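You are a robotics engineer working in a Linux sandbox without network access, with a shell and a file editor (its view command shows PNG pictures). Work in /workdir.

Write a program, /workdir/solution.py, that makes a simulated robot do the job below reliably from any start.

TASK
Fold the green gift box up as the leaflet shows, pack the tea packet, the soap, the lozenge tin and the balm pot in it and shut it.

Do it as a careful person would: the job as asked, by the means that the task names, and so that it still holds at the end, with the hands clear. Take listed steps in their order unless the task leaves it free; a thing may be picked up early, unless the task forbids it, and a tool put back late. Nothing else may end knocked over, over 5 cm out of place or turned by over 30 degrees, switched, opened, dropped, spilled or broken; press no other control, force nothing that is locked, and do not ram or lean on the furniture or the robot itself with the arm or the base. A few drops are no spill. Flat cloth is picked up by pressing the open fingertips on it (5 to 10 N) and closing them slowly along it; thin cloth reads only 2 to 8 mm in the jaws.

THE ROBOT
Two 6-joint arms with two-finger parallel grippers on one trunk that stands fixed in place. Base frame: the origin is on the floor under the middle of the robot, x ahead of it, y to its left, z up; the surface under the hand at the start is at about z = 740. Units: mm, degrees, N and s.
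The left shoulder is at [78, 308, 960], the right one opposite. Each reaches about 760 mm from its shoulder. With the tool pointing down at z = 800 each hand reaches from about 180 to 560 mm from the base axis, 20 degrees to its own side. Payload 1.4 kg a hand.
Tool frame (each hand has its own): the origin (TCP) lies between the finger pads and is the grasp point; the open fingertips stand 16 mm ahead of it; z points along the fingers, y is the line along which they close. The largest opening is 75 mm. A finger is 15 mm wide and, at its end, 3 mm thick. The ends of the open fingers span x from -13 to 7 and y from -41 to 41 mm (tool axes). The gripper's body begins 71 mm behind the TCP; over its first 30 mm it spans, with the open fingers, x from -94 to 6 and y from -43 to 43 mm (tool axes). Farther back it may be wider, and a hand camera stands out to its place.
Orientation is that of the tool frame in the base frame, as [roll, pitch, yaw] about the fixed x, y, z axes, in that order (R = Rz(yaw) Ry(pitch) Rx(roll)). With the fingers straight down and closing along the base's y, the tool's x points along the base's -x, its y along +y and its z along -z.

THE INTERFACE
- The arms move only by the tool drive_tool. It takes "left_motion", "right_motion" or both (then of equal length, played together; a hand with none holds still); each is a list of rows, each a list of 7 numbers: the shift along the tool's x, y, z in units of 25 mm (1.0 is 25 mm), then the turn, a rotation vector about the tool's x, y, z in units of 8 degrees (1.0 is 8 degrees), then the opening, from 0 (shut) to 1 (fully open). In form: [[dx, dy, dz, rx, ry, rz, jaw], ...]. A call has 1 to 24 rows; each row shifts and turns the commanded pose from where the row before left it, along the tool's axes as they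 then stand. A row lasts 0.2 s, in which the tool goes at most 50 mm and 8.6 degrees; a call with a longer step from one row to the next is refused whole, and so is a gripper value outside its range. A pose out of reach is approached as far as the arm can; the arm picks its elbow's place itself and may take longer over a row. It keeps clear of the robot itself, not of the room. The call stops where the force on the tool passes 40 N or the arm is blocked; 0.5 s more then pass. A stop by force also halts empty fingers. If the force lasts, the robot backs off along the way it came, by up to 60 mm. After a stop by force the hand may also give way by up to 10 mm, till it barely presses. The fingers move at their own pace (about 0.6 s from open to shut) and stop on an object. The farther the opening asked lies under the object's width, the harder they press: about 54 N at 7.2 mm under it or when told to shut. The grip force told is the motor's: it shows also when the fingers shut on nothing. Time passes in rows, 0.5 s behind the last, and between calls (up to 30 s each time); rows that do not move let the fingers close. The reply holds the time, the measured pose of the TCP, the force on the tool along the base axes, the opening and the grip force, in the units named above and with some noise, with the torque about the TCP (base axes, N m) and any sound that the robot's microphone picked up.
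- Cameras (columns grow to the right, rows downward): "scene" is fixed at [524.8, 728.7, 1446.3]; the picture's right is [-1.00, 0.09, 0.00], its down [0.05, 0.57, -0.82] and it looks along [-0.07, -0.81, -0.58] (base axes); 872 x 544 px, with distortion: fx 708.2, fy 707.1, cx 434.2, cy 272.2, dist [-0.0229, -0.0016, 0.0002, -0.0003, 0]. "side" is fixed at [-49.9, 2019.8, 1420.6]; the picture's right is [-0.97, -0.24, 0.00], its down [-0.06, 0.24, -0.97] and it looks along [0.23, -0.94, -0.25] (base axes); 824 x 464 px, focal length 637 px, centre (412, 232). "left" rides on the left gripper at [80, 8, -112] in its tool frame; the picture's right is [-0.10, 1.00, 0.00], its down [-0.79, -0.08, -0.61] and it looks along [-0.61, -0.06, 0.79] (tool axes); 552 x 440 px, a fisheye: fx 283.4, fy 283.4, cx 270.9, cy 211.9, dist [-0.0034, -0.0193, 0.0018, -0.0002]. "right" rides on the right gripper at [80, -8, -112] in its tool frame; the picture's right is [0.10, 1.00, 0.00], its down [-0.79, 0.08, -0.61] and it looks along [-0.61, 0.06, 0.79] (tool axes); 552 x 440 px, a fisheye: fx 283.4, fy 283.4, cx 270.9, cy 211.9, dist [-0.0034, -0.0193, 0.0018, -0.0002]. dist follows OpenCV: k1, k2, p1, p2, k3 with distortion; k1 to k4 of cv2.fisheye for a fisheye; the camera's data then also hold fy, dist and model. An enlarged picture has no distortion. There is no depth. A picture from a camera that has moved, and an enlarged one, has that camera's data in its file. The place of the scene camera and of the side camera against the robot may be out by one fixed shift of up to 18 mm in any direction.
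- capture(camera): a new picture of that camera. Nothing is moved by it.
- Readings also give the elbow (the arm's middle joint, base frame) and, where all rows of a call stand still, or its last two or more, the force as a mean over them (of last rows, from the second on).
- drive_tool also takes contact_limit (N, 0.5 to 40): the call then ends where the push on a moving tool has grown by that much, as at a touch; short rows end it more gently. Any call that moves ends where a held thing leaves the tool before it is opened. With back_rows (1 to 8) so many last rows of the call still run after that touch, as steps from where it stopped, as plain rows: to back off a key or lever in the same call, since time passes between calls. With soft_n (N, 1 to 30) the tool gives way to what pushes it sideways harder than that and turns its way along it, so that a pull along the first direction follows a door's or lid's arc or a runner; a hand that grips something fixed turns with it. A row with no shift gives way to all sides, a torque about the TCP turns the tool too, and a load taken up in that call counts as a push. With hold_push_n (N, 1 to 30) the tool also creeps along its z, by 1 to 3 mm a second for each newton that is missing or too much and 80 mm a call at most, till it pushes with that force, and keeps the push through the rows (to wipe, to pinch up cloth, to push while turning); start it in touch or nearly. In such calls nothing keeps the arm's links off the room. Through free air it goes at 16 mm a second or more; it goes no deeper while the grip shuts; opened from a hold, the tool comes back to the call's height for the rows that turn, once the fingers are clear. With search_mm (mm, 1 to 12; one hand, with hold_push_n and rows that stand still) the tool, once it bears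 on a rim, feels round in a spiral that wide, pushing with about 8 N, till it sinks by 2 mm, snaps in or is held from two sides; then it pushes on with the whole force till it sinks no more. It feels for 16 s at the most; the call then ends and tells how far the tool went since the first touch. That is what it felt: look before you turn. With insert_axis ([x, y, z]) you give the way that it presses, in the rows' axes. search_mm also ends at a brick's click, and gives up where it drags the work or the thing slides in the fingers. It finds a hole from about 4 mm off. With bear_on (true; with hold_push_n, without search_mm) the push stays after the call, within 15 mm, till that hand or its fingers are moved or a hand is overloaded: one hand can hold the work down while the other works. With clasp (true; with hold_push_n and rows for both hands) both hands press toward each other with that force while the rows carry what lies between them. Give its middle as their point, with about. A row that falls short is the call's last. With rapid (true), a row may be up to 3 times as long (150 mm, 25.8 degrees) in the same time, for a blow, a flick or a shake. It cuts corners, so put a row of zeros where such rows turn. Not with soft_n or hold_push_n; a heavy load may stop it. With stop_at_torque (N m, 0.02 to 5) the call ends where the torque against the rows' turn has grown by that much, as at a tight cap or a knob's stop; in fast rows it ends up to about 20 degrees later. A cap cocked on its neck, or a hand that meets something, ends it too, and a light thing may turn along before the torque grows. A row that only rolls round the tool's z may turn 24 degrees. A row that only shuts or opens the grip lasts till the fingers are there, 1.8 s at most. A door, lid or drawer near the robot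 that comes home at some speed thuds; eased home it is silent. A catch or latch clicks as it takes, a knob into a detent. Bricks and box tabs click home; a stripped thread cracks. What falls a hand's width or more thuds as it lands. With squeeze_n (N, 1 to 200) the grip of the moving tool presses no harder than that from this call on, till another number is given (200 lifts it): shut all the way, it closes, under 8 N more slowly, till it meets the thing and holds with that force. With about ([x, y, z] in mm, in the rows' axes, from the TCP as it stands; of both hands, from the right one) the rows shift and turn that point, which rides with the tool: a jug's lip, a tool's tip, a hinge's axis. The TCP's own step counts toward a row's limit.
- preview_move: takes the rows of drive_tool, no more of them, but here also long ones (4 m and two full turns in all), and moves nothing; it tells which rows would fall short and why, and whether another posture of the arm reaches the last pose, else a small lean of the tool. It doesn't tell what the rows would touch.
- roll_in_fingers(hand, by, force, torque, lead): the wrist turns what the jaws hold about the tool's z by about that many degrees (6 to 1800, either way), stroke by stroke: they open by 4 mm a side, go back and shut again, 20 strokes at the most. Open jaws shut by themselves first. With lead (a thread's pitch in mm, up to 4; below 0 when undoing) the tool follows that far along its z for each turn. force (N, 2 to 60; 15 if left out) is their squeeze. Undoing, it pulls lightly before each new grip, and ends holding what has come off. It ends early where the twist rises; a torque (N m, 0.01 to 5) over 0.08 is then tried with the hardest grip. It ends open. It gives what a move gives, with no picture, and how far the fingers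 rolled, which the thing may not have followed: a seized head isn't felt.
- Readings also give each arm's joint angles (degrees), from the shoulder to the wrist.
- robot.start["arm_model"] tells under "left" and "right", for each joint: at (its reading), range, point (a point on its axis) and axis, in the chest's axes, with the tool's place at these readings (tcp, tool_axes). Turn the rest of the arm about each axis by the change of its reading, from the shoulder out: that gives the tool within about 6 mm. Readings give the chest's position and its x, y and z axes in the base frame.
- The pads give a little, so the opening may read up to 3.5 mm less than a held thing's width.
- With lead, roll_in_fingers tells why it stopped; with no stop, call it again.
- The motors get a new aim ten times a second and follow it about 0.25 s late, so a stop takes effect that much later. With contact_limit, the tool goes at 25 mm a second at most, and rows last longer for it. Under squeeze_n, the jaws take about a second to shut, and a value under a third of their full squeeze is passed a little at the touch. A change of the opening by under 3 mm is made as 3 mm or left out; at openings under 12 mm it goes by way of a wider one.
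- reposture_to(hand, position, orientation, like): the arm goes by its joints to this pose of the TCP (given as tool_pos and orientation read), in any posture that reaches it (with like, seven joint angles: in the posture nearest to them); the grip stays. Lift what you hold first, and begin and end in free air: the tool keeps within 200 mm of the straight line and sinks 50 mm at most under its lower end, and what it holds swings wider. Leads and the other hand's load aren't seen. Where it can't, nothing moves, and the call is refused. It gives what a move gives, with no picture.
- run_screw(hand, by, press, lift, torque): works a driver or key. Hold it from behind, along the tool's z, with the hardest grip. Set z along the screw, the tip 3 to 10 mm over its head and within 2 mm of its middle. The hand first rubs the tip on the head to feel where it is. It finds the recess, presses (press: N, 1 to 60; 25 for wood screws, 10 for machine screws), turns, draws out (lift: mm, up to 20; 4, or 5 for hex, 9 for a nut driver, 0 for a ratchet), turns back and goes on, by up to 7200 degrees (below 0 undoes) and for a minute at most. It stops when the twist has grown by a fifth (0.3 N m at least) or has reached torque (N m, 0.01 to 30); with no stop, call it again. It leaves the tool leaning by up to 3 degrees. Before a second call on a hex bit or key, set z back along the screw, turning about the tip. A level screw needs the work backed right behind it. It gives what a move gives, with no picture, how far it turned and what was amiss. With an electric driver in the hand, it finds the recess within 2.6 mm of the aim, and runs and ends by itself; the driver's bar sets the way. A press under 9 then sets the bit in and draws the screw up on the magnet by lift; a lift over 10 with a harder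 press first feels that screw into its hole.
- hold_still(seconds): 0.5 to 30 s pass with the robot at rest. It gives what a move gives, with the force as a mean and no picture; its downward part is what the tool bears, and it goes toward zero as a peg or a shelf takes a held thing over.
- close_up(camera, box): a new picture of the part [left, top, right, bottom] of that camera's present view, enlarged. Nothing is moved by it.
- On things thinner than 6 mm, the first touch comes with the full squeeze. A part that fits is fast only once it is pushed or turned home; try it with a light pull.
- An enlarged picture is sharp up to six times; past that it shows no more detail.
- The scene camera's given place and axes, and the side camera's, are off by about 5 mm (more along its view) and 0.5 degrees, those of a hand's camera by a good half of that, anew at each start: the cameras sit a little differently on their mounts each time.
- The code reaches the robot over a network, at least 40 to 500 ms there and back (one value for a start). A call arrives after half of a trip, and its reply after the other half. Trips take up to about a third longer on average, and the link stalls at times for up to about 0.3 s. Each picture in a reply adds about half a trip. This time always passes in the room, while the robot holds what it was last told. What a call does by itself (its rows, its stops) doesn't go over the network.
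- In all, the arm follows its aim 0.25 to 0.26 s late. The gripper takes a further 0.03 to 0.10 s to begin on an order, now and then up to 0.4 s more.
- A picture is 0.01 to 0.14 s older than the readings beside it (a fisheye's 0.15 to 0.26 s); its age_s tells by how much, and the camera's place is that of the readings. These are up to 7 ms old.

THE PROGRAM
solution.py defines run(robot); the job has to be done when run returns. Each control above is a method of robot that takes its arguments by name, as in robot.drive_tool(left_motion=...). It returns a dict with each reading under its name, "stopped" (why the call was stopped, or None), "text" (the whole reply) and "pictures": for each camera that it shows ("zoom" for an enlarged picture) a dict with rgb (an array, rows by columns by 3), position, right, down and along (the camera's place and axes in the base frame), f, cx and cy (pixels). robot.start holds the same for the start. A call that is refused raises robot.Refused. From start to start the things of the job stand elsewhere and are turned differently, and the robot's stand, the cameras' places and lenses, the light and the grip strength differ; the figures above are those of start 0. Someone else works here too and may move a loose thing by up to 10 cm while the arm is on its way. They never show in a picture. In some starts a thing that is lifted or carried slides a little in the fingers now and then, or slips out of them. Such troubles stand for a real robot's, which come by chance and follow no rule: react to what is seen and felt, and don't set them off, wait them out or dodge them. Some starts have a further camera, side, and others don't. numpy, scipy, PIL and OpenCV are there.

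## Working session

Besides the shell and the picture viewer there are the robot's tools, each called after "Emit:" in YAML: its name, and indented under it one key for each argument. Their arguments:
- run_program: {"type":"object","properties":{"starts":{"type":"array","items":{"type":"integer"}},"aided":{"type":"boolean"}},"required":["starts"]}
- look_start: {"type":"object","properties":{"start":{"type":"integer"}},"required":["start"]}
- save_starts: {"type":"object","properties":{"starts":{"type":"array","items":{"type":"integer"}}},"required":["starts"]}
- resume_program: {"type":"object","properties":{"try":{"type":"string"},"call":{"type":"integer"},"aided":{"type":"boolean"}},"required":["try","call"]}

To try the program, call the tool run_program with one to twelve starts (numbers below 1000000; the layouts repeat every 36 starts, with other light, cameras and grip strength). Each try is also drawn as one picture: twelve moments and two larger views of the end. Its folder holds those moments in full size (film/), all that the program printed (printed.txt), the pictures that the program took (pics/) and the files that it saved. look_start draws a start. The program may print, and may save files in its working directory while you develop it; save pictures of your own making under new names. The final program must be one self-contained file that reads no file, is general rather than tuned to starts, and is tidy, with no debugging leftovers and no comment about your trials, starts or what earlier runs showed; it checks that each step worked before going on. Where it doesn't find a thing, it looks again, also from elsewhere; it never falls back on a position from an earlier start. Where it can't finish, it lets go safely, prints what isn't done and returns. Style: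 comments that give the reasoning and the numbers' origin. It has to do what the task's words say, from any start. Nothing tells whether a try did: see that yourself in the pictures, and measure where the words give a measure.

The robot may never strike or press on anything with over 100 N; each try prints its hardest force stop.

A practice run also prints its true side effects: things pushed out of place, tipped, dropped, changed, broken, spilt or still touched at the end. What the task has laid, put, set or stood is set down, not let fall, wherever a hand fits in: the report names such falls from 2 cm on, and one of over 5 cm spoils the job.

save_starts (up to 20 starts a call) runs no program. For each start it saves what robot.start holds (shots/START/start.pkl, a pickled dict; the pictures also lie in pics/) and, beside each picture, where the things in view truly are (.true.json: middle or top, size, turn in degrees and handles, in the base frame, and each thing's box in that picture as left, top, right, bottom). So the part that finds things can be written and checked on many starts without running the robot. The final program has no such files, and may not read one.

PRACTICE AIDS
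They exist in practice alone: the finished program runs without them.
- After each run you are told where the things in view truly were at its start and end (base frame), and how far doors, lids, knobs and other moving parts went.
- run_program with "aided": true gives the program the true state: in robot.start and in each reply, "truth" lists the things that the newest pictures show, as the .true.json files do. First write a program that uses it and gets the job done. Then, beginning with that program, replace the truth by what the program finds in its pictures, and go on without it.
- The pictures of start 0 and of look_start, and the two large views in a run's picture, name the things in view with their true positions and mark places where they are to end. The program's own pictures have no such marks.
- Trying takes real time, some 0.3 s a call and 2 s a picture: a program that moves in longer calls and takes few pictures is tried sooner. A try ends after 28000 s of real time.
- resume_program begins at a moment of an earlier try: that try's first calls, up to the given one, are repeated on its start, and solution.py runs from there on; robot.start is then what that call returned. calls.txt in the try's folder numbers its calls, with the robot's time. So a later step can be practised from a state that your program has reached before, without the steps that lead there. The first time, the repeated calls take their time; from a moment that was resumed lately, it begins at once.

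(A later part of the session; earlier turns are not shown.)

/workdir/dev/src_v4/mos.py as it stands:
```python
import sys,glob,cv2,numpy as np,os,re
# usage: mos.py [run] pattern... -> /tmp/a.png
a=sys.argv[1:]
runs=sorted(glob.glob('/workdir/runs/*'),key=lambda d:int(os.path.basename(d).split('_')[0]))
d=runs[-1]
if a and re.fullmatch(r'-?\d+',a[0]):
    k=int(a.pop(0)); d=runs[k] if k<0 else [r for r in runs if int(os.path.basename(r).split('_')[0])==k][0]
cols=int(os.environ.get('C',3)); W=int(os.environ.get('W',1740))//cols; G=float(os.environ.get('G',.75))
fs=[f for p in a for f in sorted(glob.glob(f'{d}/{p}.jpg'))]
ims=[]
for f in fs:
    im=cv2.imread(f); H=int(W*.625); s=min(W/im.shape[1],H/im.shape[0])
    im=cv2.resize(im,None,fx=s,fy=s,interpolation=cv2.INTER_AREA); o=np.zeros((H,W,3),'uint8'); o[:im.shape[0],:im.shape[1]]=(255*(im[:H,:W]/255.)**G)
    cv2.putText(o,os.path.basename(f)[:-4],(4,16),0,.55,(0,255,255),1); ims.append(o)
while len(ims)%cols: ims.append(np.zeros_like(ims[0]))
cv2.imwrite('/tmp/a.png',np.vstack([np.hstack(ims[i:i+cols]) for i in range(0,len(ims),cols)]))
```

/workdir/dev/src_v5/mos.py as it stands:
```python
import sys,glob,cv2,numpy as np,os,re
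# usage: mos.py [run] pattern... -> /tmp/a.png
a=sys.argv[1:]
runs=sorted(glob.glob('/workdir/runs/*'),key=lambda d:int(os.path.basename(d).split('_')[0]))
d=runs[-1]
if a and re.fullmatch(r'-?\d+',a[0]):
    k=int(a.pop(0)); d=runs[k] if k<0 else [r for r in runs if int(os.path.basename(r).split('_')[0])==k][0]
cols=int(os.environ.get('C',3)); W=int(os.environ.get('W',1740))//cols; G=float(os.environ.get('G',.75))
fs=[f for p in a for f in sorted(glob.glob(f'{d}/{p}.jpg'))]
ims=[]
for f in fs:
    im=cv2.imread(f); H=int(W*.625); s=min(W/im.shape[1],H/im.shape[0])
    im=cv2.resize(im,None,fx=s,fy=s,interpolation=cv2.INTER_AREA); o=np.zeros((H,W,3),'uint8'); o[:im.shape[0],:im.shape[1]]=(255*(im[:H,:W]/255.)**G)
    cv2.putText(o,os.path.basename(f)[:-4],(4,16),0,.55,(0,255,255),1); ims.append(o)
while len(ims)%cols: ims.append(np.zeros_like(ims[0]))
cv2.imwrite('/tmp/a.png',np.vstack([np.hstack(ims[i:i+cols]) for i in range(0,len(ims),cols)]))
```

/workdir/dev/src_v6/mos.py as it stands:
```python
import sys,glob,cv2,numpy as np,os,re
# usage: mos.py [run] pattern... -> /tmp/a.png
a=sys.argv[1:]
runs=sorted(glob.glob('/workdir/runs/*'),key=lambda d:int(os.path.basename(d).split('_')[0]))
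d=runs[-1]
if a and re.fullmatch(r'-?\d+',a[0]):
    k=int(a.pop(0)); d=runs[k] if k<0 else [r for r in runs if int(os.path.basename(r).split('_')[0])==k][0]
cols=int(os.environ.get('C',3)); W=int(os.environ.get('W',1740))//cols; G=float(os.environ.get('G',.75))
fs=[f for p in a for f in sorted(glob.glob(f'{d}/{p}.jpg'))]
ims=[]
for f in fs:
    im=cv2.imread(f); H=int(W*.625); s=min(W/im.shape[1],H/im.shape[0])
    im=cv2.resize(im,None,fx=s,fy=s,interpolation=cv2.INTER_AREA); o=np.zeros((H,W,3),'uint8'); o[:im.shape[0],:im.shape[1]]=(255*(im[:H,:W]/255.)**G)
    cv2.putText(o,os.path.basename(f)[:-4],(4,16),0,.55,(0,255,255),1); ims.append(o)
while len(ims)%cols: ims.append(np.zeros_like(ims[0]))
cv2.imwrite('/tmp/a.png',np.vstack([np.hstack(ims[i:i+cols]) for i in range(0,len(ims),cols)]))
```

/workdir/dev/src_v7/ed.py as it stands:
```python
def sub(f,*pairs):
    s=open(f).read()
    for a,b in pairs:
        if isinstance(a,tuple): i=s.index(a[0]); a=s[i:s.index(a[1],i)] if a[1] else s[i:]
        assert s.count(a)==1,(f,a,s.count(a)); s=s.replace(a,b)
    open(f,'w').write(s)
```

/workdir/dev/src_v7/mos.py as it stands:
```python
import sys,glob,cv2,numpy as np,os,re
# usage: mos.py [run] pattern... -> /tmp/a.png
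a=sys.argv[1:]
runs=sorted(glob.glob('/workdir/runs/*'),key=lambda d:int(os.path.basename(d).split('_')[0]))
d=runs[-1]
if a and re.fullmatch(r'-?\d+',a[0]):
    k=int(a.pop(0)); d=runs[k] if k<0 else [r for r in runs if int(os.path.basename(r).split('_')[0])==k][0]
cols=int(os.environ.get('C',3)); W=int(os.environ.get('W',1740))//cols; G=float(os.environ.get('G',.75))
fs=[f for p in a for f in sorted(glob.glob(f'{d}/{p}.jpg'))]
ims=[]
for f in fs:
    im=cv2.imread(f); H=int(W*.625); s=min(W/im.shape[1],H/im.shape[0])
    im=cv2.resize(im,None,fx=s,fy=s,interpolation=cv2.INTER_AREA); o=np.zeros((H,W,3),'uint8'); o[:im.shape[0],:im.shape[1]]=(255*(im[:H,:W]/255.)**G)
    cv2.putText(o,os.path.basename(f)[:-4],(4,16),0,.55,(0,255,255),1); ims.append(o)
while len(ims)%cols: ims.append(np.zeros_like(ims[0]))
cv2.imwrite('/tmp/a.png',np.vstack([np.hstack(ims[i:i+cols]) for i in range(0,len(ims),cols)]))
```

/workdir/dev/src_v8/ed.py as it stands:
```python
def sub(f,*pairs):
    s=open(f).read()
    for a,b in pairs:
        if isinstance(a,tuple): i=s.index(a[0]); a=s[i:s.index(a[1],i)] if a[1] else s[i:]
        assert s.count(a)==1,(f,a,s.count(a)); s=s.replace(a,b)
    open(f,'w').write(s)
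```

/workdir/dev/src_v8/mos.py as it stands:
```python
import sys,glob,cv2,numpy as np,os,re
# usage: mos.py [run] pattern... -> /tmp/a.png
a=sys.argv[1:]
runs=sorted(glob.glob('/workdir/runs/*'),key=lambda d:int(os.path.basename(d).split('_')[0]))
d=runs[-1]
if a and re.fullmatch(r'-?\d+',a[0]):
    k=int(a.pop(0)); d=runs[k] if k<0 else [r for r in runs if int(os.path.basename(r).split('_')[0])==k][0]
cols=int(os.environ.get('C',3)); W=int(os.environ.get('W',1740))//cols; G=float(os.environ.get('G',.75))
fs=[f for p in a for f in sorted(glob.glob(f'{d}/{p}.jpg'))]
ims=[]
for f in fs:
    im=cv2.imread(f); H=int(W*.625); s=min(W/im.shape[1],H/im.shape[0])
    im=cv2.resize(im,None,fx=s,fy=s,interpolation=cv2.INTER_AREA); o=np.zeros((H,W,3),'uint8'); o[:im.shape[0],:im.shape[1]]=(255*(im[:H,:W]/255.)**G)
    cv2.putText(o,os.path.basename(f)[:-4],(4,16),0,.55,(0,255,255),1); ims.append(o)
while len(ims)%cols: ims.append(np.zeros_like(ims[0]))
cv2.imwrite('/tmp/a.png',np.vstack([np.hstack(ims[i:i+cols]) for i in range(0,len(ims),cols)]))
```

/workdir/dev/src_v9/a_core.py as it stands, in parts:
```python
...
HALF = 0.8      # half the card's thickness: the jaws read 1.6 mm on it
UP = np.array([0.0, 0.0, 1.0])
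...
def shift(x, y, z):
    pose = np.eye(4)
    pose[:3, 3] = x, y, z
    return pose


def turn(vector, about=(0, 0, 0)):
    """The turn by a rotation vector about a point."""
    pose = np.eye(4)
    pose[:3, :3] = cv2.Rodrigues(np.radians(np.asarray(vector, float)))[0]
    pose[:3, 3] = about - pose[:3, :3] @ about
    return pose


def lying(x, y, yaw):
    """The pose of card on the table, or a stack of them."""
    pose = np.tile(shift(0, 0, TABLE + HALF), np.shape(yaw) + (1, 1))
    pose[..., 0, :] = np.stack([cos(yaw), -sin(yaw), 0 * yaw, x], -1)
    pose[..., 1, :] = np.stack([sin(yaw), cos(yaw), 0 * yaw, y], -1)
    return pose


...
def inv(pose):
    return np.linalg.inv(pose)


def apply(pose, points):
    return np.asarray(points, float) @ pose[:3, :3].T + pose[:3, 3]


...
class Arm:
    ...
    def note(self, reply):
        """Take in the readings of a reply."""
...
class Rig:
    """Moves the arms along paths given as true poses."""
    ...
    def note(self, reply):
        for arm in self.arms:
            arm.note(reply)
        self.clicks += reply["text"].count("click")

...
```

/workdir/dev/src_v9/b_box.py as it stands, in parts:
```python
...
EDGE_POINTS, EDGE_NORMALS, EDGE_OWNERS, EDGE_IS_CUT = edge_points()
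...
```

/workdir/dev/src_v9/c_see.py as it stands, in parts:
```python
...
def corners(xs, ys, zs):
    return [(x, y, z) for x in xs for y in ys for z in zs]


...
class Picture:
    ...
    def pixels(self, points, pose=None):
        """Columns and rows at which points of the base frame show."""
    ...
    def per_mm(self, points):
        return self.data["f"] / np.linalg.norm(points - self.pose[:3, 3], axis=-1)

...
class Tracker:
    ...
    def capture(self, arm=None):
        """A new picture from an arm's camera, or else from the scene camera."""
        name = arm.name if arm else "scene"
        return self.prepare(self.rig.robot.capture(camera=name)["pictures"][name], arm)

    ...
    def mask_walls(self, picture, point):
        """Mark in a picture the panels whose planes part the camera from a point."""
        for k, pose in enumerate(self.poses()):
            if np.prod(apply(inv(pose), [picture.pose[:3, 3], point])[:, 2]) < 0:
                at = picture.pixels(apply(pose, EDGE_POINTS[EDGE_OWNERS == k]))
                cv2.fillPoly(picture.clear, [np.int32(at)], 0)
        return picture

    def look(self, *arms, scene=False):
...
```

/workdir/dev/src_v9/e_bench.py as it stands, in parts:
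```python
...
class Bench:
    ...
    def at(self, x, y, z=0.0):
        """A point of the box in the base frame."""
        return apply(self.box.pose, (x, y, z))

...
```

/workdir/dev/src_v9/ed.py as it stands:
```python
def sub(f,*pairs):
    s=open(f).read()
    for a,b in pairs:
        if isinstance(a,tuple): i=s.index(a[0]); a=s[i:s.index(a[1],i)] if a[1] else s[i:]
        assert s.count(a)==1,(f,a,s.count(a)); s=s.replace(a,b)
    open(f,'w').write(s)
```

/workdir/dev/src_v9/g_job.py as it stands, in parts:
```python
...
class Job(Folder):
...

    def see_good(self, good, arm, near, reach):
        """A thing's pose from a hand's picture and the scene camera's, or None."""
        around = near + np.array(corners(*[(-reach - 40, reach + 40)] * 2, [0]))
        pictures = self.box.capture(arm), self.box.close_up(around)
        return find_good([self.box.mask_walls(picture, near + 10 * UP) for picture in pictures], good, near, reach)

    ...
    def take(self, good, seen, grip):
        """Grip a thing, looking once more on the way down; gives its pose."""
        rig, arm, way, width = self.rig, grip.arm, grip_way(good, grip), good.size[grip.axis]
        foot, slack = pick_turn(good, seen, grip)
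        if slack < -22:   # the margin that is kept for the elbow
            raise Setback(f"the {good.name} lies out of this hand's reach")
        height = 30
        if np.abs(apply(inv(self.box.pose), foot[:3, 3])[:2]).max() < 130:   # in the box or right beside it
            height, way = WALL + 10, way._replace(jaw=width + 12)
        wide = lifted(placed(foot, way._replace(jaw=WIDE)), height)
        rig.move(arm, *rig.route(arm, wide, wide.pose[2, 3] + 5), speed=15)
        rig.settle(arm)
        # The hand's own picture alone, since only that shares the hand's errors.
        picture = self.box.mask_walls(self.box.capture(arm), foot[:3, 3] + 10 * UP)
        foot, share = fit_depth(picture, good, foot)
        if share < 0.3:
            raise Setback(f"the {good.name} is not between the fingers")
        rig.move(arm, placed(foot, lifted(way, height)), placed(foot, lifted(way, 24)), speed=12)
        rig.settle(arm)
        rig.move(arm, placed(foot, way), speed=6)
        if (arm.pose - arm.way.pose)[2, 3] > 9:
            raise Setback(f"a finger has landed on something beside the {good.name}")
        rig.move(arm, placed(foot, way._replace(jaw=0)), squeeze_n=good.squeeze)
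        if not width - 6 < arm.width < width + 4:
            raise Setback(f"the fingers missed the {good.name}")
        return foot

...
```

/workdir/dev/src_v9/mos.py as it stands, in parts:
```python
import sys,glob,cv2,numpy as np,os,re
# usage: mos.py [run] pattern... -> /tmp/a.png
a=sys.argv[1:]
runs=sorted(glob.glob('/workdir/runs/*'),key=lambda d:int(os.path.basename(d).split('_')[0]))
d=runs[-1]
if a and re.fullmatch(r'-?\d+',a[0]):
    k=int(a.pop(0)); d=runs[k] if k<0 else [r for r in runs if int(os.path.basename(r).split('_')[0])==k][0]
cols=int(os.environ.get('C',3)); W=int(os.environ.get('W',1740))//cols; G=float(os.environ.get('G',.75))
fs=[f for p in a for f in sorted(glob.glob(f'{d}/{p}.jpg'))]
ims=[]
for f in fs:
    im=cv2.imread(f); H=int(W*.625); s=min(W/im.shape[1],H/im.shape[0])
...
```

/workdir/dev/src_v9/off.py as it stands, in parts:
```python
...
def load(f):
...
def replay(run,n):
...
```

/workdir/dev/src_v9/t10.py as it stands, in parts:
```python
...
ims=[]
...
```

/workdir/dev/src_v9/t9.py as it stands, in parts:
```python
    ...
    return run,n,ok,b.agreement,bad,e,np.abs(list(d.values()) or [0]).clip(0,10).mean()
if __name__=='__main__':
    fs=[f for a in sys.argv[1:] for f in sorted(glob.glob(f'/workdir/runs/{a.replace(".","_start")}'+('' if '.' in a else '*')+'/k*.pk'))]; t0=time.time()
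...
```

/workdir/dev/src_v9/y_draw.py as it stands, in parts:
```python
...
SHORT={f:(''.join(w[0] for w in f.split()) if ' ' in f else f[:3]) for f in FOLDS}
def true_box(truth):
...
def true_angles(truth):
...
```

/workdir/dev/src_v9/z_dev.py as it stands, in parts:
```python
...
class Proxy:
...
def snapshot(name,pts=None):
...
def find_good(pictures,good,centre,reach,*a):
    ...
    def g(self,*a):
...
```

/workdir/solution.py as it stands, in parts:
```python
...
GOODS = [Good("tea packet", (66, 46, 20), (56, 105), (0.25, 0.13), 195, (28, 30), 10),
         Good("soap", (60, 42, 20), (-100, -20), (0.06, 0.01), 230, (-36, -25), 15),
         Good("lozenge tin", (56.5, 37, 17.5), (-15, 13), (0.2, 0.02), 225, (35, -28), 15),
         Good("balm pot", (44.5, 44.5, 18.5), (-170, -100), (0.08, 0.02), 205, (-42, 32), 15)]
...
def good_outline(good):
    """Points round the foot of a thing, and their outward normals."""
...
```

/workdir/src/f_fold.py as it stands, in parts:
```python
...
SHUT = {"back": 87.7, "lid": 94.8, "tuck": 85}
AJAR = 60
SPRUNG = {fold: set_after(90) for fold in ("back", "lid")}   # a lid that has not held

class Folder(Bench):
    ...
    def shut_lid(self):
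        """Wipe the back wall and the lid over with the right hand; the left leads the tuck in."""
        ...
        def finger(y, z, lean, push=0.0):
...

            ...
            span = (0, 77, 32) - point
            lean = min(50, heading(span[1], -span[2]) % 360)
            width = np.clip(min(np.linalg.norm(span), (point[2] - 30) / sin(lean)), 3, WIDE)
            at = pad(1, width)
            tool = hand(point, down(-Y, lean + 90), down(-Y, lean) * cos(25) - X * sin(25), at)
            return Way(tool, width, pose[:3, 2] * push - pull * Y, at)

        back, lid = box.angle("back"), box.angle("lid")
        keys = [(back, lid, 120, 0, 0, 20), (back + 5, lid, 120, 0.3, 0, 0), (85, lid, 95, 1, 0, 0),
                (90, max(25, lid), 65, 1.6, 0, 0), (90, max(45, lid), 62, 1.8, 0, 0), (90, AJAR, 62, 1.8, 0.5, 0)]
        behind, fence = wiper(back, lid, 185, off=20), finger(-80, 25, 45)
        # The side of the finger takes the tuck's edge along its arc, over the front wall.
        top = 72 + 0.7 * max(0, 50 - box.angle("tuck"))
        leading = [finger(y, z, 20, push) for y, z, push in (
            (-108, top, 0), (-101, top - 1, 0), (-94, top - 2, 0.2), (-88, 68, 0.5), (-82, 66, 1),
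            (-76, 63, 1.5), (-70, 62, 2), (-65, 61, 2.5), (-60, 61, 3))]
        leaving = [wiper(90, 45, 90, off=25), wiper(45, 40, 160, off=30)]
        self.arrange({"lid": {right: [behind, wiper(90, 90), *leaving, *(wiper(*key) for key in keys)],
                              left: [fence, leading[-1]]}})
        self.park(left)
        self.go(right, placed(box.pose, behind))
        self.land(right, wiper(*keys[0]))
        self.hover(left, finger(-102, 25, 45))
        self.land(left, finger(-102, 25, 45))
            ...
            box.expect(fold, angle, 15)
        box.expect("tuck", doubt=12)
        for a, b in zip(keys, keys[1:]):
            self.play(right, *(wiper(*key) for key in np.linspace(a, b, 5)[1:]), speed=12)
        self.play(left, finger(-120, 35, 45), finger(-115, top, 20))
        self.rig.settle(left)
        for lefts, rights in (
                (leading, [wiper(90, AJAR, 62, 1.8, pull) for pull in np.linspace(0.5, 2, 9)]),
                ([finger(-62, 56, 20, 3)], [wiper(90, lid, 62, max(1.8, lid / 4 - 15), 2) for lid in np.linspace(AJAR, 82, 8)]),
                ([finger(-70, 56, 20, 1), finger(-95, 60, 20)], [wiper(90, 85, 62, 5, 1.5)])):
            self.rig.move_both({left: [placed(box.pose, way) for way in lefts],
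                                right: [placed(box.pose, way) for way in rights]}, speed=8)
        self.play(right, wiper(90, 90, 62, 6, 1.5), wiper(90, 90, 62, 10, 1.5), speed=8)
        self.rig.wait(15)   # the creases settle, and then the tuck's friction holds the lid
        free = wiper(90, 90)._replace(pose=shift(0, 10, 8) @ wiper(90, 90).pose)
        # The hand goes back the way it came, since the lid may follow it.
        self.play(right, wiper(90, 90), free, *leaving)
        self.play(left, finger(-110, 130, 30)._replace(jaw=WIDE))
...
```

```bash
cd /workdir/src; cut -c1-200 ../runs/078_start80/log.txt | grep -v " look " | sed 's/ w[0-9]*\/[0-9]* e[0-9]*//g' | tail -22
```

```text
880 m9 l[-1,-102,232] lag[1,-1,-0] F[2,-1,-0] r[-1,107,159] lag[1,-1,-0] F[-1,-1,1] | 431 -110 184 
882 m10 l[2,-101,23] lag[-2,-1,2] F[-5,1,-1] r[-1,107,159] lag[1,-1,-0] F[-1,-1,2] | 431 -110 184 
884 m11 l[2,-102,22] lag[-2,-0,3] F[1,-1,-0] r[-1,107,159] lag[1,-1,-0] F[1,0,0] | 431 -110 184 
886 m12 l[2,-102,22] lag[-2,0,3] F[4,-1,0] r[-1,107,159] lag[1,-1,-0] F[-1,-1,1] | 431 -110 184 
888 m13 l[1,-102,23] lag[-1,0,2] F[0,-1,0] r[-1,107,159] lag[1,-1,-0] F[0,-0,1] | 431 -110 184 
890 m14 l[-4,-81,31] lag[4,1,-6] F[3,-2,2] r[-1,107,159] lag[1,-1,-0] F[0,0,1] | 431 -112 184 
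892 m15 l[-4,-81,31] lag[4,1,-6] F[2,-1,0] r[1,71,157] lag[-1,1,-2] F[-5,4,-1] | 431 -112 184 bac:54 lid:53
894 m16 l[-8,-89,28] lag[8,9,-3] F[1,-6,3] r[-18,24,145] lag[18,-13,-30] F[-1,11,9] | 445 -102 191 bac:63 lid:60 rbe:93
896 m17 l[-8,-89,28] lag[8,9,-3] F[-0,-5,2] r[-22,28,134] lag[22,-2,-44] F[1,4,11] | 446 -101 191 bac:65 rbe:102
898 m18 l[-8,-89,28] lag[8,9,-3] F[1,-3,2] r[-22,30,128] lag[22,-2,-39] F[-1,4,10] | 446 -101 191 bac:66 lid:58 rbe:110
900 m19 l[-8,-89,28] lag[8,9,-3] F[1,-4,2] r[-22,28,124] lag[22,-5,-43] F[2,10,10] | 446 -101 191 bac:68 rbe:118
902 m20 l[-2,-115,85] lag[2,0,-6] F[3,-2,-2] r[-15,19,104] lag[15,4,-23] F[-1,1,5] | 437 -76 191 rbe:120 lbe:126
904 m21 l[-2,-115,81] lag[2,-0,-2] F[-5,3,0] r[-15,20,103] lag[15,3,-22] F[-1,1,5] | 437 -76 191 
906 m22 l[-1,-115,79] lag[1,0,0] F[6,-3,0] r[-15,20,103] lag[15,3,-22] F[-1,1,5] | 437 -76 191 
908 m23 l[-11,-56,71] lag[11,-4,-10] F[5,-10,2] r[-14,20,102] lag[14,3,-21] F[-0,6,4] | 441 -69 186 bac:63 tuc:36 rbe:98 lbe:112
910 m24 l[-13,-58,67] lag[13,-4,-11] F[-1,-6,3] r[-20,23,95] lag[20,-9,-35] F[6,14,18] | 442 -67 186 lid:60 tuc:41
912 m25 l[-1,-96,58] lag[1,1,2] F[5,-3,-0] r[-1,21,54] lag[1,-7,2] F[1,4,6] | 431 -36 182 bac:62 rbe:96 lbe:101
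914 m26 l[-0,-96,58] lag[0,1,2] F[-1,2,-1] r[29,30,26] lag[-29,-16,25] F[-1,0,1] | 426 -26 180 bac:44 lid:52 lbe:95
917 m27 l[-0,-96,58] lag[0,1,2] F[1,-0,-0] r[-1,156,192] lag[1,-0,-1] F[6,-6,-1] | 429 -26 181 bac:51 lid:50
919 m28 l[-1,-110,128] lag[1,0,2] F[-7,5,-0] r[-1,156,193] lag[1,-0,-2] F[1,-1,0] | 429 -26 181 
864 shut_lid | 429 -26 181 
end 924 1417.7 real 307
```

```bash
cd /workdir/src; grep shut_lid ../runs/078_start80/log.txt | cut -c1-200; C=3 W=1700 python3 mos.py 's0890*' 's0894*' 's0896*' 's0900*' 's0908*' 's0914*'
```

```text
819 shut_lid | 431 -110 184 tuc:38 lw:95
864 shut_lid | 429 -26 181 
```

View /tmp/a.png

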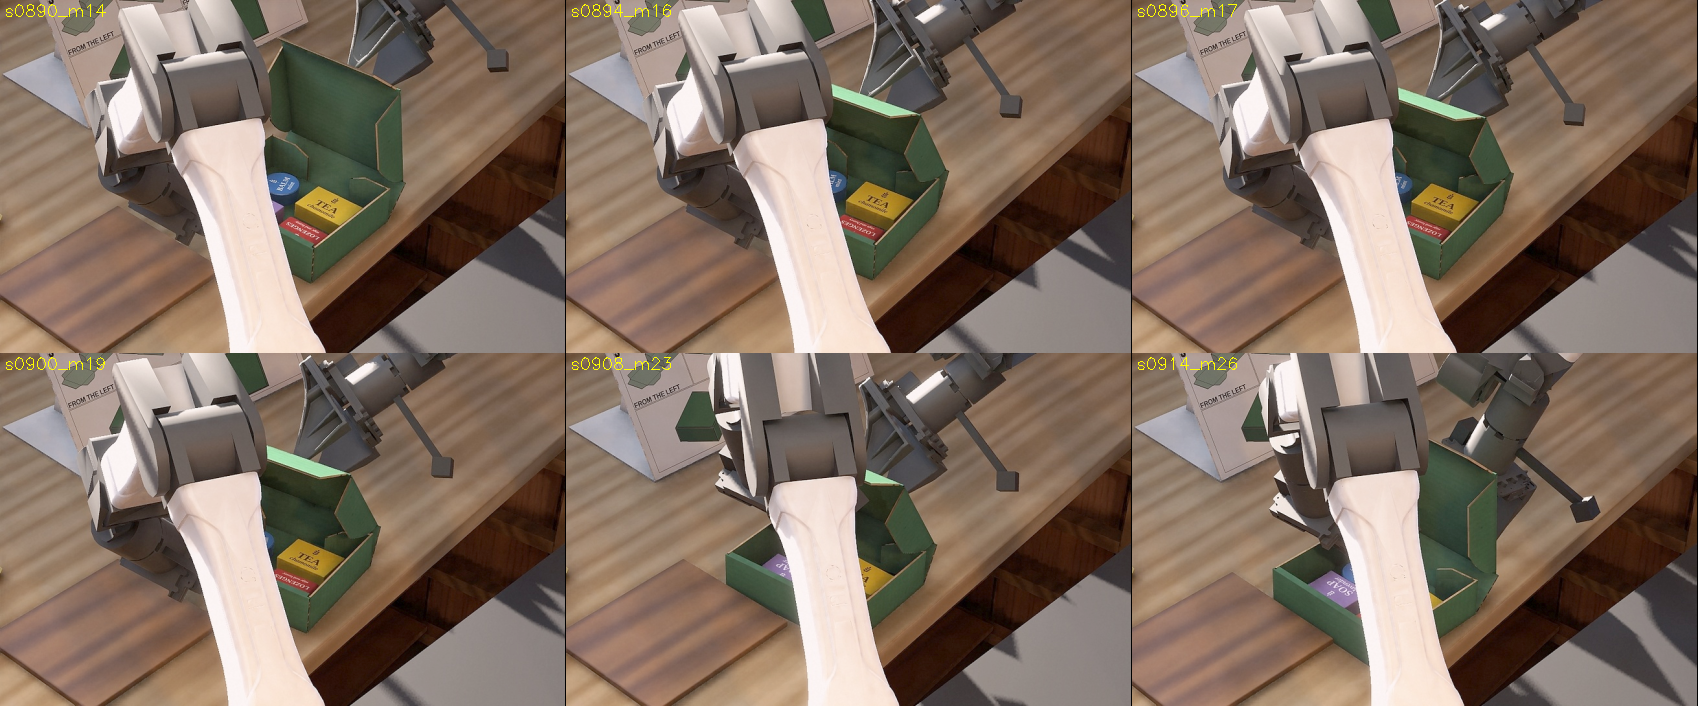

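```bash
cd /workdir/src; python3 - <<'E'
from ed import sub
sub('f_fold.py',
(("        keys = [(back, lid, 120","        behind, fence"),
"""        if lid < 25:
            keys = [(back, lid, 120, 0, 0, 20), (back + 5, lid, 120, 0.3, 0, 0), (85, lid, 95, 1, 0, 0),
                    (90, 25, 65, 1.6, 0, 0), (90, 45, 62, 1.8, 0, 0)]
        else:   # once creased, a lid pushed far out would fold first and bring its wings down on the ears
            keys = [(back, lid, 10, 0, 0, 20), (back + 5, lid, 10, 0, 0.3, 0), (90, lid, 10, 0.5, 2.5, 0),
                    (90, lid, 62, 0.5, 1.5, 0)]
        keys.append((90, AJAR, 62, 1.8, 0.5, 0))
"""))
E
cat > e1.py <<'E'
def watch(j,most=12,snap=False):
    mb=Rig.move_both; cnt=[0]
    def move_both(self,paths,*a,**o):
        mb(self,paths,*a,**o); cnt[0]+=1
        if o.get('speed',40)<=most:
            snapshot('m%d'%cnt[0],j.at(0,-20,55)+np.array(corners((-100,100),(-130,130),(-50,110))))
            note('m%d'%cnt[0],False,(j.left,j.right))
    Rig.move_both=move_both
def script(j):
    global AJAR
    AJAR=74
    j.shut_lid()
    AJAR=60
    watch(j,12)
    j.shut_lid()
E
./mk e1.py 076.80 819
```

```text
resume 076_start80 819
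```

Emit:
resume_program:
  try: "076_start80"
  call: 819
  aided: true

```text
start 80: the program ran to its end; ended at 1417 s after 87 calls; force stops 0; side effects: none; picture: runs/079_start80/film.png
truly, at the start (base frame, mm): green gift box middle [478.0, -245.0, 741.0], turned -152.0 degrees; tea packet middle [462.0, 67.0, 758.0], turned -86.0 degrees; green gift box inside top [479.0, -247.0, 742.0], turned -152.0 degrees; soap middle [459.0, 163.0, 758.0], turned -86.0 degrees; lozenge tin middle [543.0, 166.0, 757.0], turned -86.0 degrees; balm pot middle [546.0, 70.0, 757.0], turned -88.0 degrees; green gift box right side middle [380.0, -297.0, 741.0], turned to -0.0 degrees (shut 90.0, open 0.0); green gift box right front ear middle [333.0, -207.0, 741.0], turned to -0.0 degrees (shut 90.0, open 0.0); green gift box front wall middle [431.0, -157.0, 741.0], turned to -0.0 degrees (shut 90.0, open 0.0); green gift box wall top middle [419.0, -133.0, 741.0], turned to -0.0 degrees (shut 90.0, open 0.0); green gift box inner wall middle [406.0, -109.0, 741.0], turned to -0.0 degrees (shut 90.0, open 0.0); green gift box right back ear middle [427.0, -385.0, 741.0], turned to 0.0 degrees (shut 90.0, open 0.0); green gift box back wall middle [525.0, -334.0, 741.0], turned to -0.0 degrees (shut 90.0, open 0.0); green gift box left side middle [576.0, -194.0, 741.0], turned to 0.0 degrees (shut 90.0, open 0.0); green gift box left front ear middle [528.0, -104.0, 741.0], turned to -0.0 degrees (shut 90.0, open 0.0); green gift box left back ear middle [622.0, -282.0, 741.0], turned to 0.0 degrees (shut 90.0, open 0.0)
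truly, at the end (base frame, mm): green gift box middle [430.0, -99.0, 741.0], turned -176.0 degrees; tea packet middle [401.0, -133.0, 752.0], turned -176.0 degrees; green gift box inside top [430.0, -101.0, 742.0], turned -176.0 degrees; soap middle [464.0, -71.0, 752.0], turned 4.0 degrees; lozenge tin middle [392.0, -73.0, 751.0], turned 4.0 degrees; balm pot middle [471.0, -127.0, 752.0], turned -69.0 degrees; green gift box wall top middle [425.0, -26.0, 790.0], turned to 80.3 degrees (shut 90.0, open 0.0); green gift box front wall middle [425.0, -24.0, 766.0], turned to 89.5 degrees (shut 90.0, open 0.0); green gift box inner wall middle [425.0, -30.0, 767.0], turned to 98.8 degrees (shut 90.0, open 0.0); green gift box lid flap middle [426.0, -34.0, 763.0], turned to 84.8 degrees (shut 90.0, open 0.0); green gift box right front ear middle [368.0, -30.0, 765.0], turned to 89.6 degrees (shut 90.0, open 0.0); green gift box lid middle [431.0, -105.0, 787.0], turned to 94.9 degrees (shut 90.0, open 0.0); green gift box left lid wing middle [511.0, -97.0, 768.0], turned to 95.0 degrees (shut 90.0, open 0.0); green gift box left side middle [516.0, -93.0, 766.0], turned to 89.6 degrees (shut 90.0, open 0.0); green gift box right lid wing middle [350.0, -109.0, 768.0], turned to 95.7 degrees (shut 90.0, open 0.0); green gift box right side middle [344.0, -105.0, 766.0], turned to 90.0 degrees (shut 90.0, open 0.0)
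truly, parts that move: green gift box right side turns from 90 (shut) to 0 (open) degrees: -0 at the start, -0 to 90 on the way, 90 at the end; green gift box right front ear turns from 90 (shut) to 0 (open) degrees: -0 at the start, -0 to 90 on the way, 89.6 at the end; green gift box front wall turns from 90 (shut) to 0 (open) degrees: -0 at the start, -0 to 90.4 on the way, 89.5 at the end; green gift box wall top turns from 90 (shut) to 0 (open) degrees: -0 at the start, -0 to 80.3 on the way, 80.3 at the end; green gift box inner wall turns from 90 (shut) to 0 (open) degrees: -0 at the start, -0 to 98.8 on the way, 98.8 at the end; green gift box right back ear turns from 90 (shut) to 0 (open) degrees: 0 at the start, 0 to 92 on the way, 89.5 at the end; green gift box back wall turns from 90 (shut) to 0 (open) degrees: -0 at the start, -0 to 90.6 on the way, 87.6 at the end; green gift box left side turns from 90 (shut) to 0 (open) degrees: 0 at the start, 0 to 89.6 on the way, 89.6 at the end
```

```bash
cd /workdir/src; cut -c1-200 ../runs/079_start80/log.txt | grep -v " look " | sed 's/ w[0-9]*\/[0-9]* e[0-9]*//g' | tail -14
```

```text
819 carry 435,-108,184 | 432 -109 185 fro:90 top:80 inn:99 bac:30 rs:90 rfe:90 rbe:86 rw:96 ls:89 lbe:94
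819 shut_lid | 433 -109 184 tuc:38 lw:95
881 m14 l[-4,-81,29] lag[4,1,-4] F[1,-2,1] r[1,128,51] lag[-1,-1,-0] F[1,-1,-0] | 433 -110 184 bac:50 lid:52 rbe:90 lbe:89
883 m15 l[-4,-81,29] lag[4,1,-4] F[1,-1,0] r[-1,102,52] lag[1,1,-2] F[4,-2,1] | 433 -110 184 bac:57
885 m16 l[-4,-81,29] lag[4,1,-4] F[3,-1,1] r[3,62,61] lag[-3,7,-5] F[-2,2,-1] | 433 -110 184 bac:88 lid:59
887 m17 l[-4,-81,29] lag[4,1,-4] F[3,-1,1] r[2,29,84] lag[-2,-1,4] F[-2,2,-2] | 433 -110 184 bac:87
889 m18 l[-4,-81,29] lag[4,1,-4] F[2,-2,1] r[2,22,78] lag[-2,1,4] F[-4,1,-2] | 433 -110 184 bac:88 lid:66
894 m22 l[1,-61,55] lag[-1,1,6] F[-2,-2,-2] r[3,20,82] lag[-3,3,-1] F[-1,2,2] | 433 -106 184 bac:86 tuc:102
896 m23 l[-0,-66,48] lag[0,4,8] F[-0,-3,-2] r[1,11,71] lag[-1,3,-12] F[2,4,7] | 434 -103 184 bac:88 lid:72 tuc:111
898 m24 l[-1,-96,60] lag[1,1,0] F[-4,2,0] r[2,7,61] lag[-2,7,-5] F[1,-0,3] | 432 -98 184 bac:87 lid:83 tuc:92
900 m25 l[-1,-96,60] lag[1,1,0] F[-2,1,-0] r[7,11,47] lag[-7,2,4] F[0,1,9] | 430 -99 184 lid:95 tuc:85
865 shut_lid | 430 -99 184 
end 906 1416.4 real 286
```

```bash
cd /workdir/src; python3 - <<'E'
from ed import sub
sub('f_fold.py',
("""(-88, 68, 0.5), (-82, 66, 1),
            (-76, 63, 1.5), (-70, 62, 2), (-65, 61, 2.5), (-60, 61, 3))]""","""(-88, 69, 0.5), (-82, 67, 1),
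            (-76, 66, 1.5), (-70, 65, 2), (-65, 64, 2.5), (-60, 64, 3))]"""),
("finger(-62, 56, 20, 3)","finger(-61, 61, 20, 3)"),
("[finger(-70, 56, 20, 1), finger(-95, 60, 20)]","[finger(-70, 61, 20, 1), finger(-95, 64, 20)]"),
("AJAR = 60\n","AJAR = 62   # the lid's angle while the tuck is led in; past 72 its edge would meet the front wall\n"))
E
sed -i '/^def script/,$d' e1.py; cat >> e1.py <<'E'
def script(j):
    global AJAR
    AJAR=52
    watch(j,12)
    j.shut_lid()
E
./mk e1.py 076.80 819
```

```text
resume 076_start80 819
```

Emit:
resume_program:
  try: "076_start80"
  call: 819
  aided: true

```text
start 80: the program ran to its end; ended at 1347 s after 52 calls; force stops 0; side effects: none; picture: runs/080_start80/film.png
truly, at the start (base frame, mm): green gift box middle [478.0, -245.0, 741.0], turned -152.0 degrees; tea packet middle [462.0, 67.0, 758.0], turned -86.0 degrees; green gift box inside top [479.0, -247.0, 742.0], turned -152.0 degrees; soap middle [459.0, 163.0, 758.0], turned -86.0 degrees; lozenge tin middle [543.0, 166.0, 757.0], turned -86.0 degrees; balm pot middle [546.0, 70.0, 757.0], turned -88.0 degrees; green gift box right side middle [380.0, -297.0, 741.0], turned to -0.0 degrees (shut 90.0, open 0.0); green gift box right front ear middle [333.0, -207.0, 741.0], turned to -0.0 degrees (shut 90.0, open 0.0); green gift box front wall middle [431.0, -157.0, 741.0], turned to -0.0 degrees (shut 90.0, open 0.0); green gift box wall top middle [419.0, -133.0, 741.0], turned to -0.0 degrees (shut 90.0, open 0.0); green gift box inner wall middle [406.0, -109.0, 741.0], turned to -0.0 degrees (shut 90.0, open 0.0); green gift box right back ear middle [427.0, -385.0, 741.0], turned to 0.0 degrees (shut 90.0, open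 0.0); green gift box back wall middle [525.0, -334.0, 741.0], turned to -0.0 degrees (shut 90.0, open 0.0); green gift box left side middle [576.0, -194.0, 741.0], turned to 0.0 degrees (shut 90.0, open 0.0); green gift box left front ear middle [528.0, -104.0, 741.0], turned to -0.0 degrees (shut 90.0, open 0.0); green gift box left back ear middle [622.0, -282.0, 741.0], turned to 0.0 degrees (shut 90.0, open 0.0)
truly, at the end (base frame, mm): green gift box middle [430.0, -94.0, 741.0], turned -176.0 degrees; tea packet middle [400.0, -128.0, 752.0], turned -177.0 degrees; green gift box inside top [430.0, -95.0, 742.0], turned -176.0 degrees; soap middle [465.0, -68.0, 752.0], turned 4.0 degrees; lozenge tin middle [392.0, -69.0, 751.0], turned 4.0 degrees; balm pot middle [471.0, -122.0, 752.0], turned -70.0 degrees; green gift box wall top middle [425.0, -21.0, 790.0], turned to 80.2 degrees (shut 90.0, open 0.0); green gift box front wall middle [425.0, -18.0, 766.0], turned to 89.5 degrees (shut 90.0, open 0.0); green gift box inner wall middle [425.0, -24.0, 767.0], turned to 98.8 degrees (shut 90.0, open 0.0); green gift box lid flap middle [425.0, -28.0, 765.0], turned to 85.7 degrees (shut 90.0, open 0.0); green gift box lid middle [430.0, -100.0, 787.0], turned to 94.1 degrees (shut 90.0, open 0.0); green gift box left lid wing middle [510.0, -92.0, 769.0], turned to 95.5 degrees (shut 90.0, open 0.0); green gift box left side middle [516.0, -88.0, 766.0], turned to 89.6 degrees (shut 90.0, open 0.0); green gift box right lid wing middle [350.0, -103.0, 769.0], turned to 95.9 degrees (shut 90.0, open 0.0); green gift box right side middle [344.0, -100.0, 766.0], turned to 90.0 degrees (shut 90.0, open 0.0); goods board middle [503.0, 116.0, 744.0], turned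 -88.0 degrees
truly, parts that move: green gift box right side turns from 90 (shut) to 0 (open) degrees: -0 at the start, -0 to 90 on the way, 90 at the end; green gift box right front ear turns from 90 (shut) to 0 (open) degrees: -0 at the start, -0 to 89.6 on the way, 89.6 at the end; green gift box front wall turns from 90 (shut) to 0 (open) degrees: -0 at the start, -0 to 89.5 on the way, 89.5 at the end; green gift box wall top turns from 90 (shut) to 0 (open) degrees: -0 at the start, -0 to 80.2 on the way, 80.2 at the end; green gift box inner wall turns from 90 (shut) to 0 (open) degrees: -0 at the start, -0 to 98.8 on the way, 98.8 at the end; green gift box right back ear turns from 90 (shut) to 0 (open) degrees: 0 at the start, 0 to 93.1 on the way, 90.5 at the end; green gift box back wall turns from 90 (shut) to 0 (open) degrees: -0 at the start, -0 to 90.6 on the way, 89.2 at the end; green gift box left side turns from 90 (shut) to 0 (open) degrees: 0 at the start, 0 to 89.6 on the way, 89.6 at the end
```

```bash
cd /workdir/src; cut -c1-200 ../runs/080_start80/log.txt | grep -v " look " | sed 's/ w[0-9]*\/[0-9]* e[0-9]*//g' | tail -8
```

```text
852 m24 l[-3,-80,27] lag[3,0,-2] F[1,-3,1] r[2,31,95] lag[-2,2,-1] F[0,1,3] | 432 -108 185 lid:46
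854 m25 l[-3,-80,27] lag[3,0,-2] F[1,-2,-0] r[1,29,85] lag[-1,-1,3] F[-4,4,-2] | 432 -108 185 lid:54
859 m29 l[0,-57,63] lag[-0,-3,1] F[10,-9,-0] r[4,22,93] lag[-4,6,-4] F[0,3,4] | 430 -97 185 lid:46 tuc:108
861 m30 l[-2,-67,57] lag[2,6,4] F[-0,-5,-2] r[0,9,79] lag[-0,6,-20] F[3,7,13] | 433 -92 185 lid:60 tuc:117
863 m31 l[1,-94,64] lag[-1,-1,0] F[-1,1,-2] r[1,9,61] lag[-1,5,-5] F[-0,1,5] | 433 -92 185 bac:87 lid:82 tuc:93 lbe:92
865 m32 l[1,-95,63] lag[-1,0,1] F[-2,2,-1] r[6,11,47] lag[-6,3,3] F[-2,0,9] | 430 -94 184 bac:89 lid:93 tuc:87
819 shut_lid | 430 -94 184 
end 871 1347.0 real 163
```

```bash
cd /workdir/runs; for d in 073_* 076_*; do echo $d $(grep -E "press_tabs|click|at 40 N" $d/log.txt | sed -E 's/ press_tabs \| [-0-9]+ [-0-9]+ [-0-9]+/ P/; s/ NOTE heard://; s/NOTE stopped in row [0-9]+ //; s/(fro|inn|rs|ls|rfe|lfe|rbe|lbe):[-0-9]+ ?//g; s/ J .*//' | tr '\n' ';'); done | cut -c1-220
```

```text
073_start56
073_start62 394 click, click;401 P top:83 TAB -68.9 -0.19;
073_start63 88 (right hand): at 40 N;358 (left hand): at 40 N;403 click, click;410 P top:83 TAB -68.8 -0.17;
073_start64 399 click, click;406 P top:83 TAB -68.9 -0.22;570 (right hand): at 40 N;
073_start65 318 (left hand): at 40 N;364 click, click;372 P top:82 TAB -68.9 -0.12;
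073_start66 339 (left hand): at 40 N;382 click, click;389 P top:83 TAB -68.9 -0.18;
073_start67 385 click, click;392 P top:83 TAB -68.9 -0.20;
073_start68
073_start69 122 (right hand): at 40 N;442 click, click;449 P top:84 TAB -68.9 -0.30;
073_start70 481 click, click;489 P top:86 TAB -68.9 -0.50;
073_start71 327 click, click;335 P top:85 TAB -68.8 -0.37;
073_start77 384 click, click;391 P top:83 TAB -68.8 -0.16;
076_start56
076_start68 456 click, click;463 P TAB -68.9 -0.20;
076_start72 311 click, click;317 P top:84 TAB -68.9 -0.29;
076_start76 358 click, click;365 P top:84 TAB -68.9 -0.28;
076_start79 369 click, click;376 P top:84 TAB -68.9 -0.28;
076_start80 416 (right hand): at 40 N;479 P top:83 TAB -68.8 -0.19;508 click, click;543 P top:81 TAB -68.9 0.03;
076_start81 382 click, click;389 P top:83 TAB -68.9 -0.20;
076_start82 344 click, click;351 P top:84 TAB -68.9 -0.29;
076_start83 378 click, click;385 P top:82 TAB -68.9 -0.12;
076_start84 116 (right hand): at 40 N;388 click, click;396 P top:84 TAB -68.9 -0.28;
076_start85 372 click, click;380 P top:83 TAB -68.9 -0.17;
076_start91 370 click, click;377 P top:83 TAB -68.9 -0.21;
```

```bash
cd /workdir/src; cat > t22.py <<'E'
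from off import *
for d in sorted(glob.glob('/workdir/runs/07[36]_*')):
    out=[]; last={}
    for f in sorted(glob.glob(d+'/k*.pk'))[-30:]:
        t=true_angles(pickle.load(open(f,'rb'))[2] or []); last.update(t)
        if t.get('front',0)>85 and 'top' in t: out.append(t['top'])
    if out: print(d[-11:],out[0],min(out),out[-1],' '.join(f'{SHORT[f]}:{v:.0f}' for f,v in last.items() if abs(v-90)>1.5))
E
python3 t22.py | cut -c1-200; grep -E "^(3[89]|4|5[0-5])[0-9]* " ../runs/076_start80/log.txt | awk '$1>370 && $1<560' | cut -c1-190
```

```text
073_start62 82.9 82.9 84.2 bac:88 lid:95 tuc:85 rw:98 lw:98 top:84 inn:95
073_start63 82.8 82.8 83.4 bac:88 lid:95 tuc:85 rw:96 lw:97 top:83 inn:96
073_start64 83.2 83.2 84.8 bac:88 lid:94 tuc:85 rw:97 lw:96 inn:94 top:85
073_start65 82.2 82.2 82.7 bac:88 lid:95 tuc:85 rw:97 lw:96 inn:96 top:83
073_start66 82.8 82.8 84.5 bac:88 lid:94 tuc:86 rw:96 lw:96 inn:95 top:84
073_start67 83.0 83.0 83.7 bac:88 lid:94 tuc:85 rw:97 lw:96 top:84 inn:95
073_start69 83.9 83.9 84.8 top:85 inn:94 bac:88 lid:94 tuc:86 rw:96 lw:96
073_start70 85.9 85.9 87.2 bac:88 lid:94 tuc:85 rw:98 lw:97 top:87 inn:92
073_start71 84.7 84.7 86.2 bac:88 lid:95 tuc:85 rw:96 lw:95 top:86 inn:93
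073_start77 82.7 82.7 83.7 bac:88 lid:95 tuc:85 rw:97 lw:96 top:84 inn:96
076_start68 83.0 83.0 86.1 top:86 inn:93 bac:-0 rbe:94 lid:0 tuc:52 rw:96 lw:95
076_start72 84.0 84.0 85.7 bac:30 lid:94 tuc:86 rw:97 lw:96 top:86 inn:94
076_start76 83.0 83.0 84.9 top:85 inn:94 bac:32 rbe:88 lid:95 tuc:85 rw:98 lw:97
076_start79 83.8 83.8 85.5 bac:31 lid:95 tuc:85 rw:96 lw:97 top:86 inn:94
076_start80 80.7 80.2 80.2 top:80 inn:99 bac:44 rbe:96 lbe:95 rw:96 lw:96 lid:53 tuc:40
076_start81 83.0 83.0 84.3 bac:32 lid:95 tuc:84 rbe:92 rw:98 lbe:92 lw:97 inn:95 top:84
076_start82 83.9 83.9 84.5 bac:32 lid:95 tuc:85 rbe:88 rw:98 lbe:87 lw:97 inn:95 top:84
076_start83 82.2 81.7 82.3 bac:32 lid:95 tuc:85 rw:98 lw:99 top:82 inn:97
076_start84 83.8 83.8 85.0 bac:32 lid:94 tuc:86 rw:98 lw:97 inn:94 top:85
076_start85 82.7 82.7 83.2 bac:32 lid:95 tuc:85 rbe:87 rw:97 lbe:88 lw:96 top:83 inn:96
076_start91 83.1 83.1 84.0 bac:31 lid:0 tuc:51 rbe:88 rw:98 lw:97 top:84 inn:95
383  look l  102/111 446 -174 186  ERR top:12 inn:-17 # fro:52 top:58 inn:36 rs:84 rfe:92 rbe:96 ls:84 lfe:91 lbe:94
416  NOTE stopped in row 6 (right hand):  at 40 N J 0 50 89 44 54 -6
423  look rs  325/356 457 -174 187  ERR fro:-19 top:-21 inn:-53 # fro:70 top:58 inn:48 rs:88 rfe:92 rbe:91 ls:89 lfe:91 lbe:94
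432  look l  129/143 456 -174 188  ERR top:-21 inn:-64 rfe:-7 # fro:88 top:58 inn:37 rs:88 rfe:82 rbe:91 ls:90 lfe:91 lbe:92
478  look ls  356/372 459 -175 188  # fro:90 top:84 inn:96 rs:87 rfe:90 rbe:92 ls:92 lfe:90 lbe:94
481  look r  122/143 459 -175 188  # fro:90 top:86 inn:96 rs:88 rfe:90 rbe:92 ls:93 lfe:90 lbe:94
489  look rs  232/268 459 -175 188  # fro:90 top:88 inn:96 rs:87 rfe:90 rbe:92 ls:91 lfe:90 lbe:94
479 press_tabs | 454 -174 188 fro:90 top:83 inn:96 rs:89 rfe:90 rbe:89 ls:89 lfe:90 TAB -68.8 -0.19
423 roll_front | 454 -174 188  TAB -68.8 -0.19
497  look l  157/160 457 -175 188  # fro:89 top:90 inn:100 rs:87 rfe:90 rbe:92 ls:92 lfe:90 lbe:93
508  NOTE heard: click, click
542  look ls  413/451 462 -175 188  ERR rfe:-5 # fro:90 top:90 inn:98 rs:87 rfe:84 rbe:93 ls:93 lfe:86 lbe:91
545  look r  127/149 462 -175 188  ERR top:13 rfe:-5 # fro:90 top:93 inn:95 rs:87 rfe:84 rbe:93 ls:93 lfe:87 lbe:91
553  look rs  280/311 465 -175 188  ERR top:14 # fro:94 top:95 inn:101 rs:87 rfe:89 rbe:93 ls:93 lfe:87 lbe:91
543 press_tabs | 460 -174 188 top:81 inn:98 ls:92 lbe:91 TAB -68.9 0.03
489 roll_front | 460 -174 188  TAB -68.9 0.03
555  look r  95/114 465 -175 188  # fro:89 top:84 inn:96 rs:89 rfe:90 rbe:88 ls:90 lfe:90 lbe:89
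553 carry 608,-198,117 | 602 -196 118 rs:91
553 pinch rw | 607 -196 119 rw:30
```

```bash
cd /workdir/src; cat > t23.py <<'E'
# t23.py : error of goods seen in the box (box axes), over saved looks
from off import *
from multiprocessing import Pool
def one(f):
    run=f.split('/')[-2].replace('_start','.'); n=f.split('/')[-1][1:-3]
    j,ps,t,name,c,reach=replay(run,n); g=[g for g in GOODS if g.name==name][0]; T={x['name']:x for x in t}; b=true_box(t)
    if reach>30 or name not in T or b is None: return
    tq=apply(inv(lying(*b)),T[name]['centre'])
    if abs(tq[:2]).max()>80: return
    j.packed={o.name:shift(*apply(inv(lying(*b)),T[o.name]['centre'])[:2]+np.random.default_rng(int(n[:-1])).normal(0,2,2),HALF)@turn(UP*(T[o.name]['yaw']-b[2])) for o in GOODS[:GOODS.index(g)] if o.name in T}
    ps=[j.masked(p,c) if hasattr(j,'masked') else j.box.mask_walls(p,c+10*UP) for p in ps]
    p=find_good(ps,g,c,reach)
    if p is None: return run,n,np.array([99,99,0.])
    q=inv(j.box.pose)@p; return run,n,np.r_[q[:2,3]-tq[:2],q[2,3]]
if __name__=='__main__':
    R=[r for r in Pool(6).map(one,sorted(glob.glob('/workdir/runs/07[356]_*/g*.pk'))) if r]
    E=np.array([r[2] for r in R]); ok=E[:,0]<90; print(len(E),'mean',E[ok].mean(0),'sd',E[ok].std(0))
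    print('; '.join(f'{a}/{n} {e[0]:.0f},{e[1]:.0f},{e[2]:.0f}' for a,n,e in R if abs(e[:2]).max()>5.5 or e[2]>12))
E
nproc; time python3 t23.py | cut -c1-1200
```

```text
2
140 mean [-0.7  0.2  1.2] sd [2.2 1.2 3.7]
073.69/0688l 3,-0,20; 073.69/0692l 4,2,20; 073.71/0527l 2,-1,20; 073.71/0531l 3,0,20; 073.71/0553l -6,1,7; 076.91/0592l 6,3,0; 076.91/0635l -7,-0,0; 076.91/0638l -8,1,0
real	0m32.100s
user	0m58.896s
sys	0m2.731s
```

```bash
cd /workdir/src; python3 - <<'E'
from ed import sub
sub('c_see.py',
("""                at = picture.pixels(apply(pose, EDGE_POINTS[EDGE_OWNERS == k]))
                cv2.fillPoly(picture.clear, [np.int32(at)], 0)
        return picture
""","""                outline = [np.int32(picture.pixels(apply(pose, EDGE_POINTS[EDGE_OWNERS == k])))]
                cv2.fillPoly(picture.clear, outline, 0)
                # And 2 mm more, lest a wall's edge be taken for that of a thing behind it.
                cv2.polylines(picture.clear, outline, True, 0, 1 + int(4 * picture.per_mm(point)))
"""))
sub('g_job.py',
("    def see_good(self",'''    def masked(self, picture, near):
        """The picture without what could mislead the search for a thing near a point."""
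        self.box.mask_walls(picture, near + 10 * UP)
        for good in GOODS:
            if good.name in self.packed:   # a sunlit thing may take on its neighbour's colour
                top = np.vstack([good_outline(good)[0] * 1.06 + UP * (good.size[2] - depth) for depth in (0, 6)])
                at = picture.pixels(apply(self.box.pose @ self.packed[good.name], top))
                cv2.fillConvexPoly(picture.rgb, cv2.convexHull(np.int32(at)), 0)
        return picture

    def see_good(self'''),
("self.box.mask_walls(picture, near + 10 * UP) for picture in pictures","self.masked(picture, near) for picture in pictures"),
("self.box.mask_walls(self.box.capture(arm), foot[:3, 3] + 10 * UP)","self.masked(self.box.capture(arm), foot[:3, 3])"))
E
python3 t23.py | cut -c1-1200; python3 t10.py 073.69/688l 073.71/527l | cut -c1-200
```

```text
140 mean [-0.6  0.2  0.7] sd [2.7 1.2 2.3]
073.69/0688l 9,0,0; 073.69/0692l 7,3,0; 073.71/0527l 11,1,0; 073.71/0531l 3,0,20; 076.91/0592l -16,3,0; 076.91/0638l -6,1,0
073.69/688l [0.47, 0.37, 0.63] (array([-4.6,  6.7]), -2)
   [180.  97.  96.] [21.  0.]
   [192. 134. 129.] [12.  1.]
073.71/527l [0.45, 0.35, 0.67] (array([-15.2,   3.6]), -3)
   [116.  33.  31.] [43.  1.]
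   [124.  34.  33.] [44.  0.]
```

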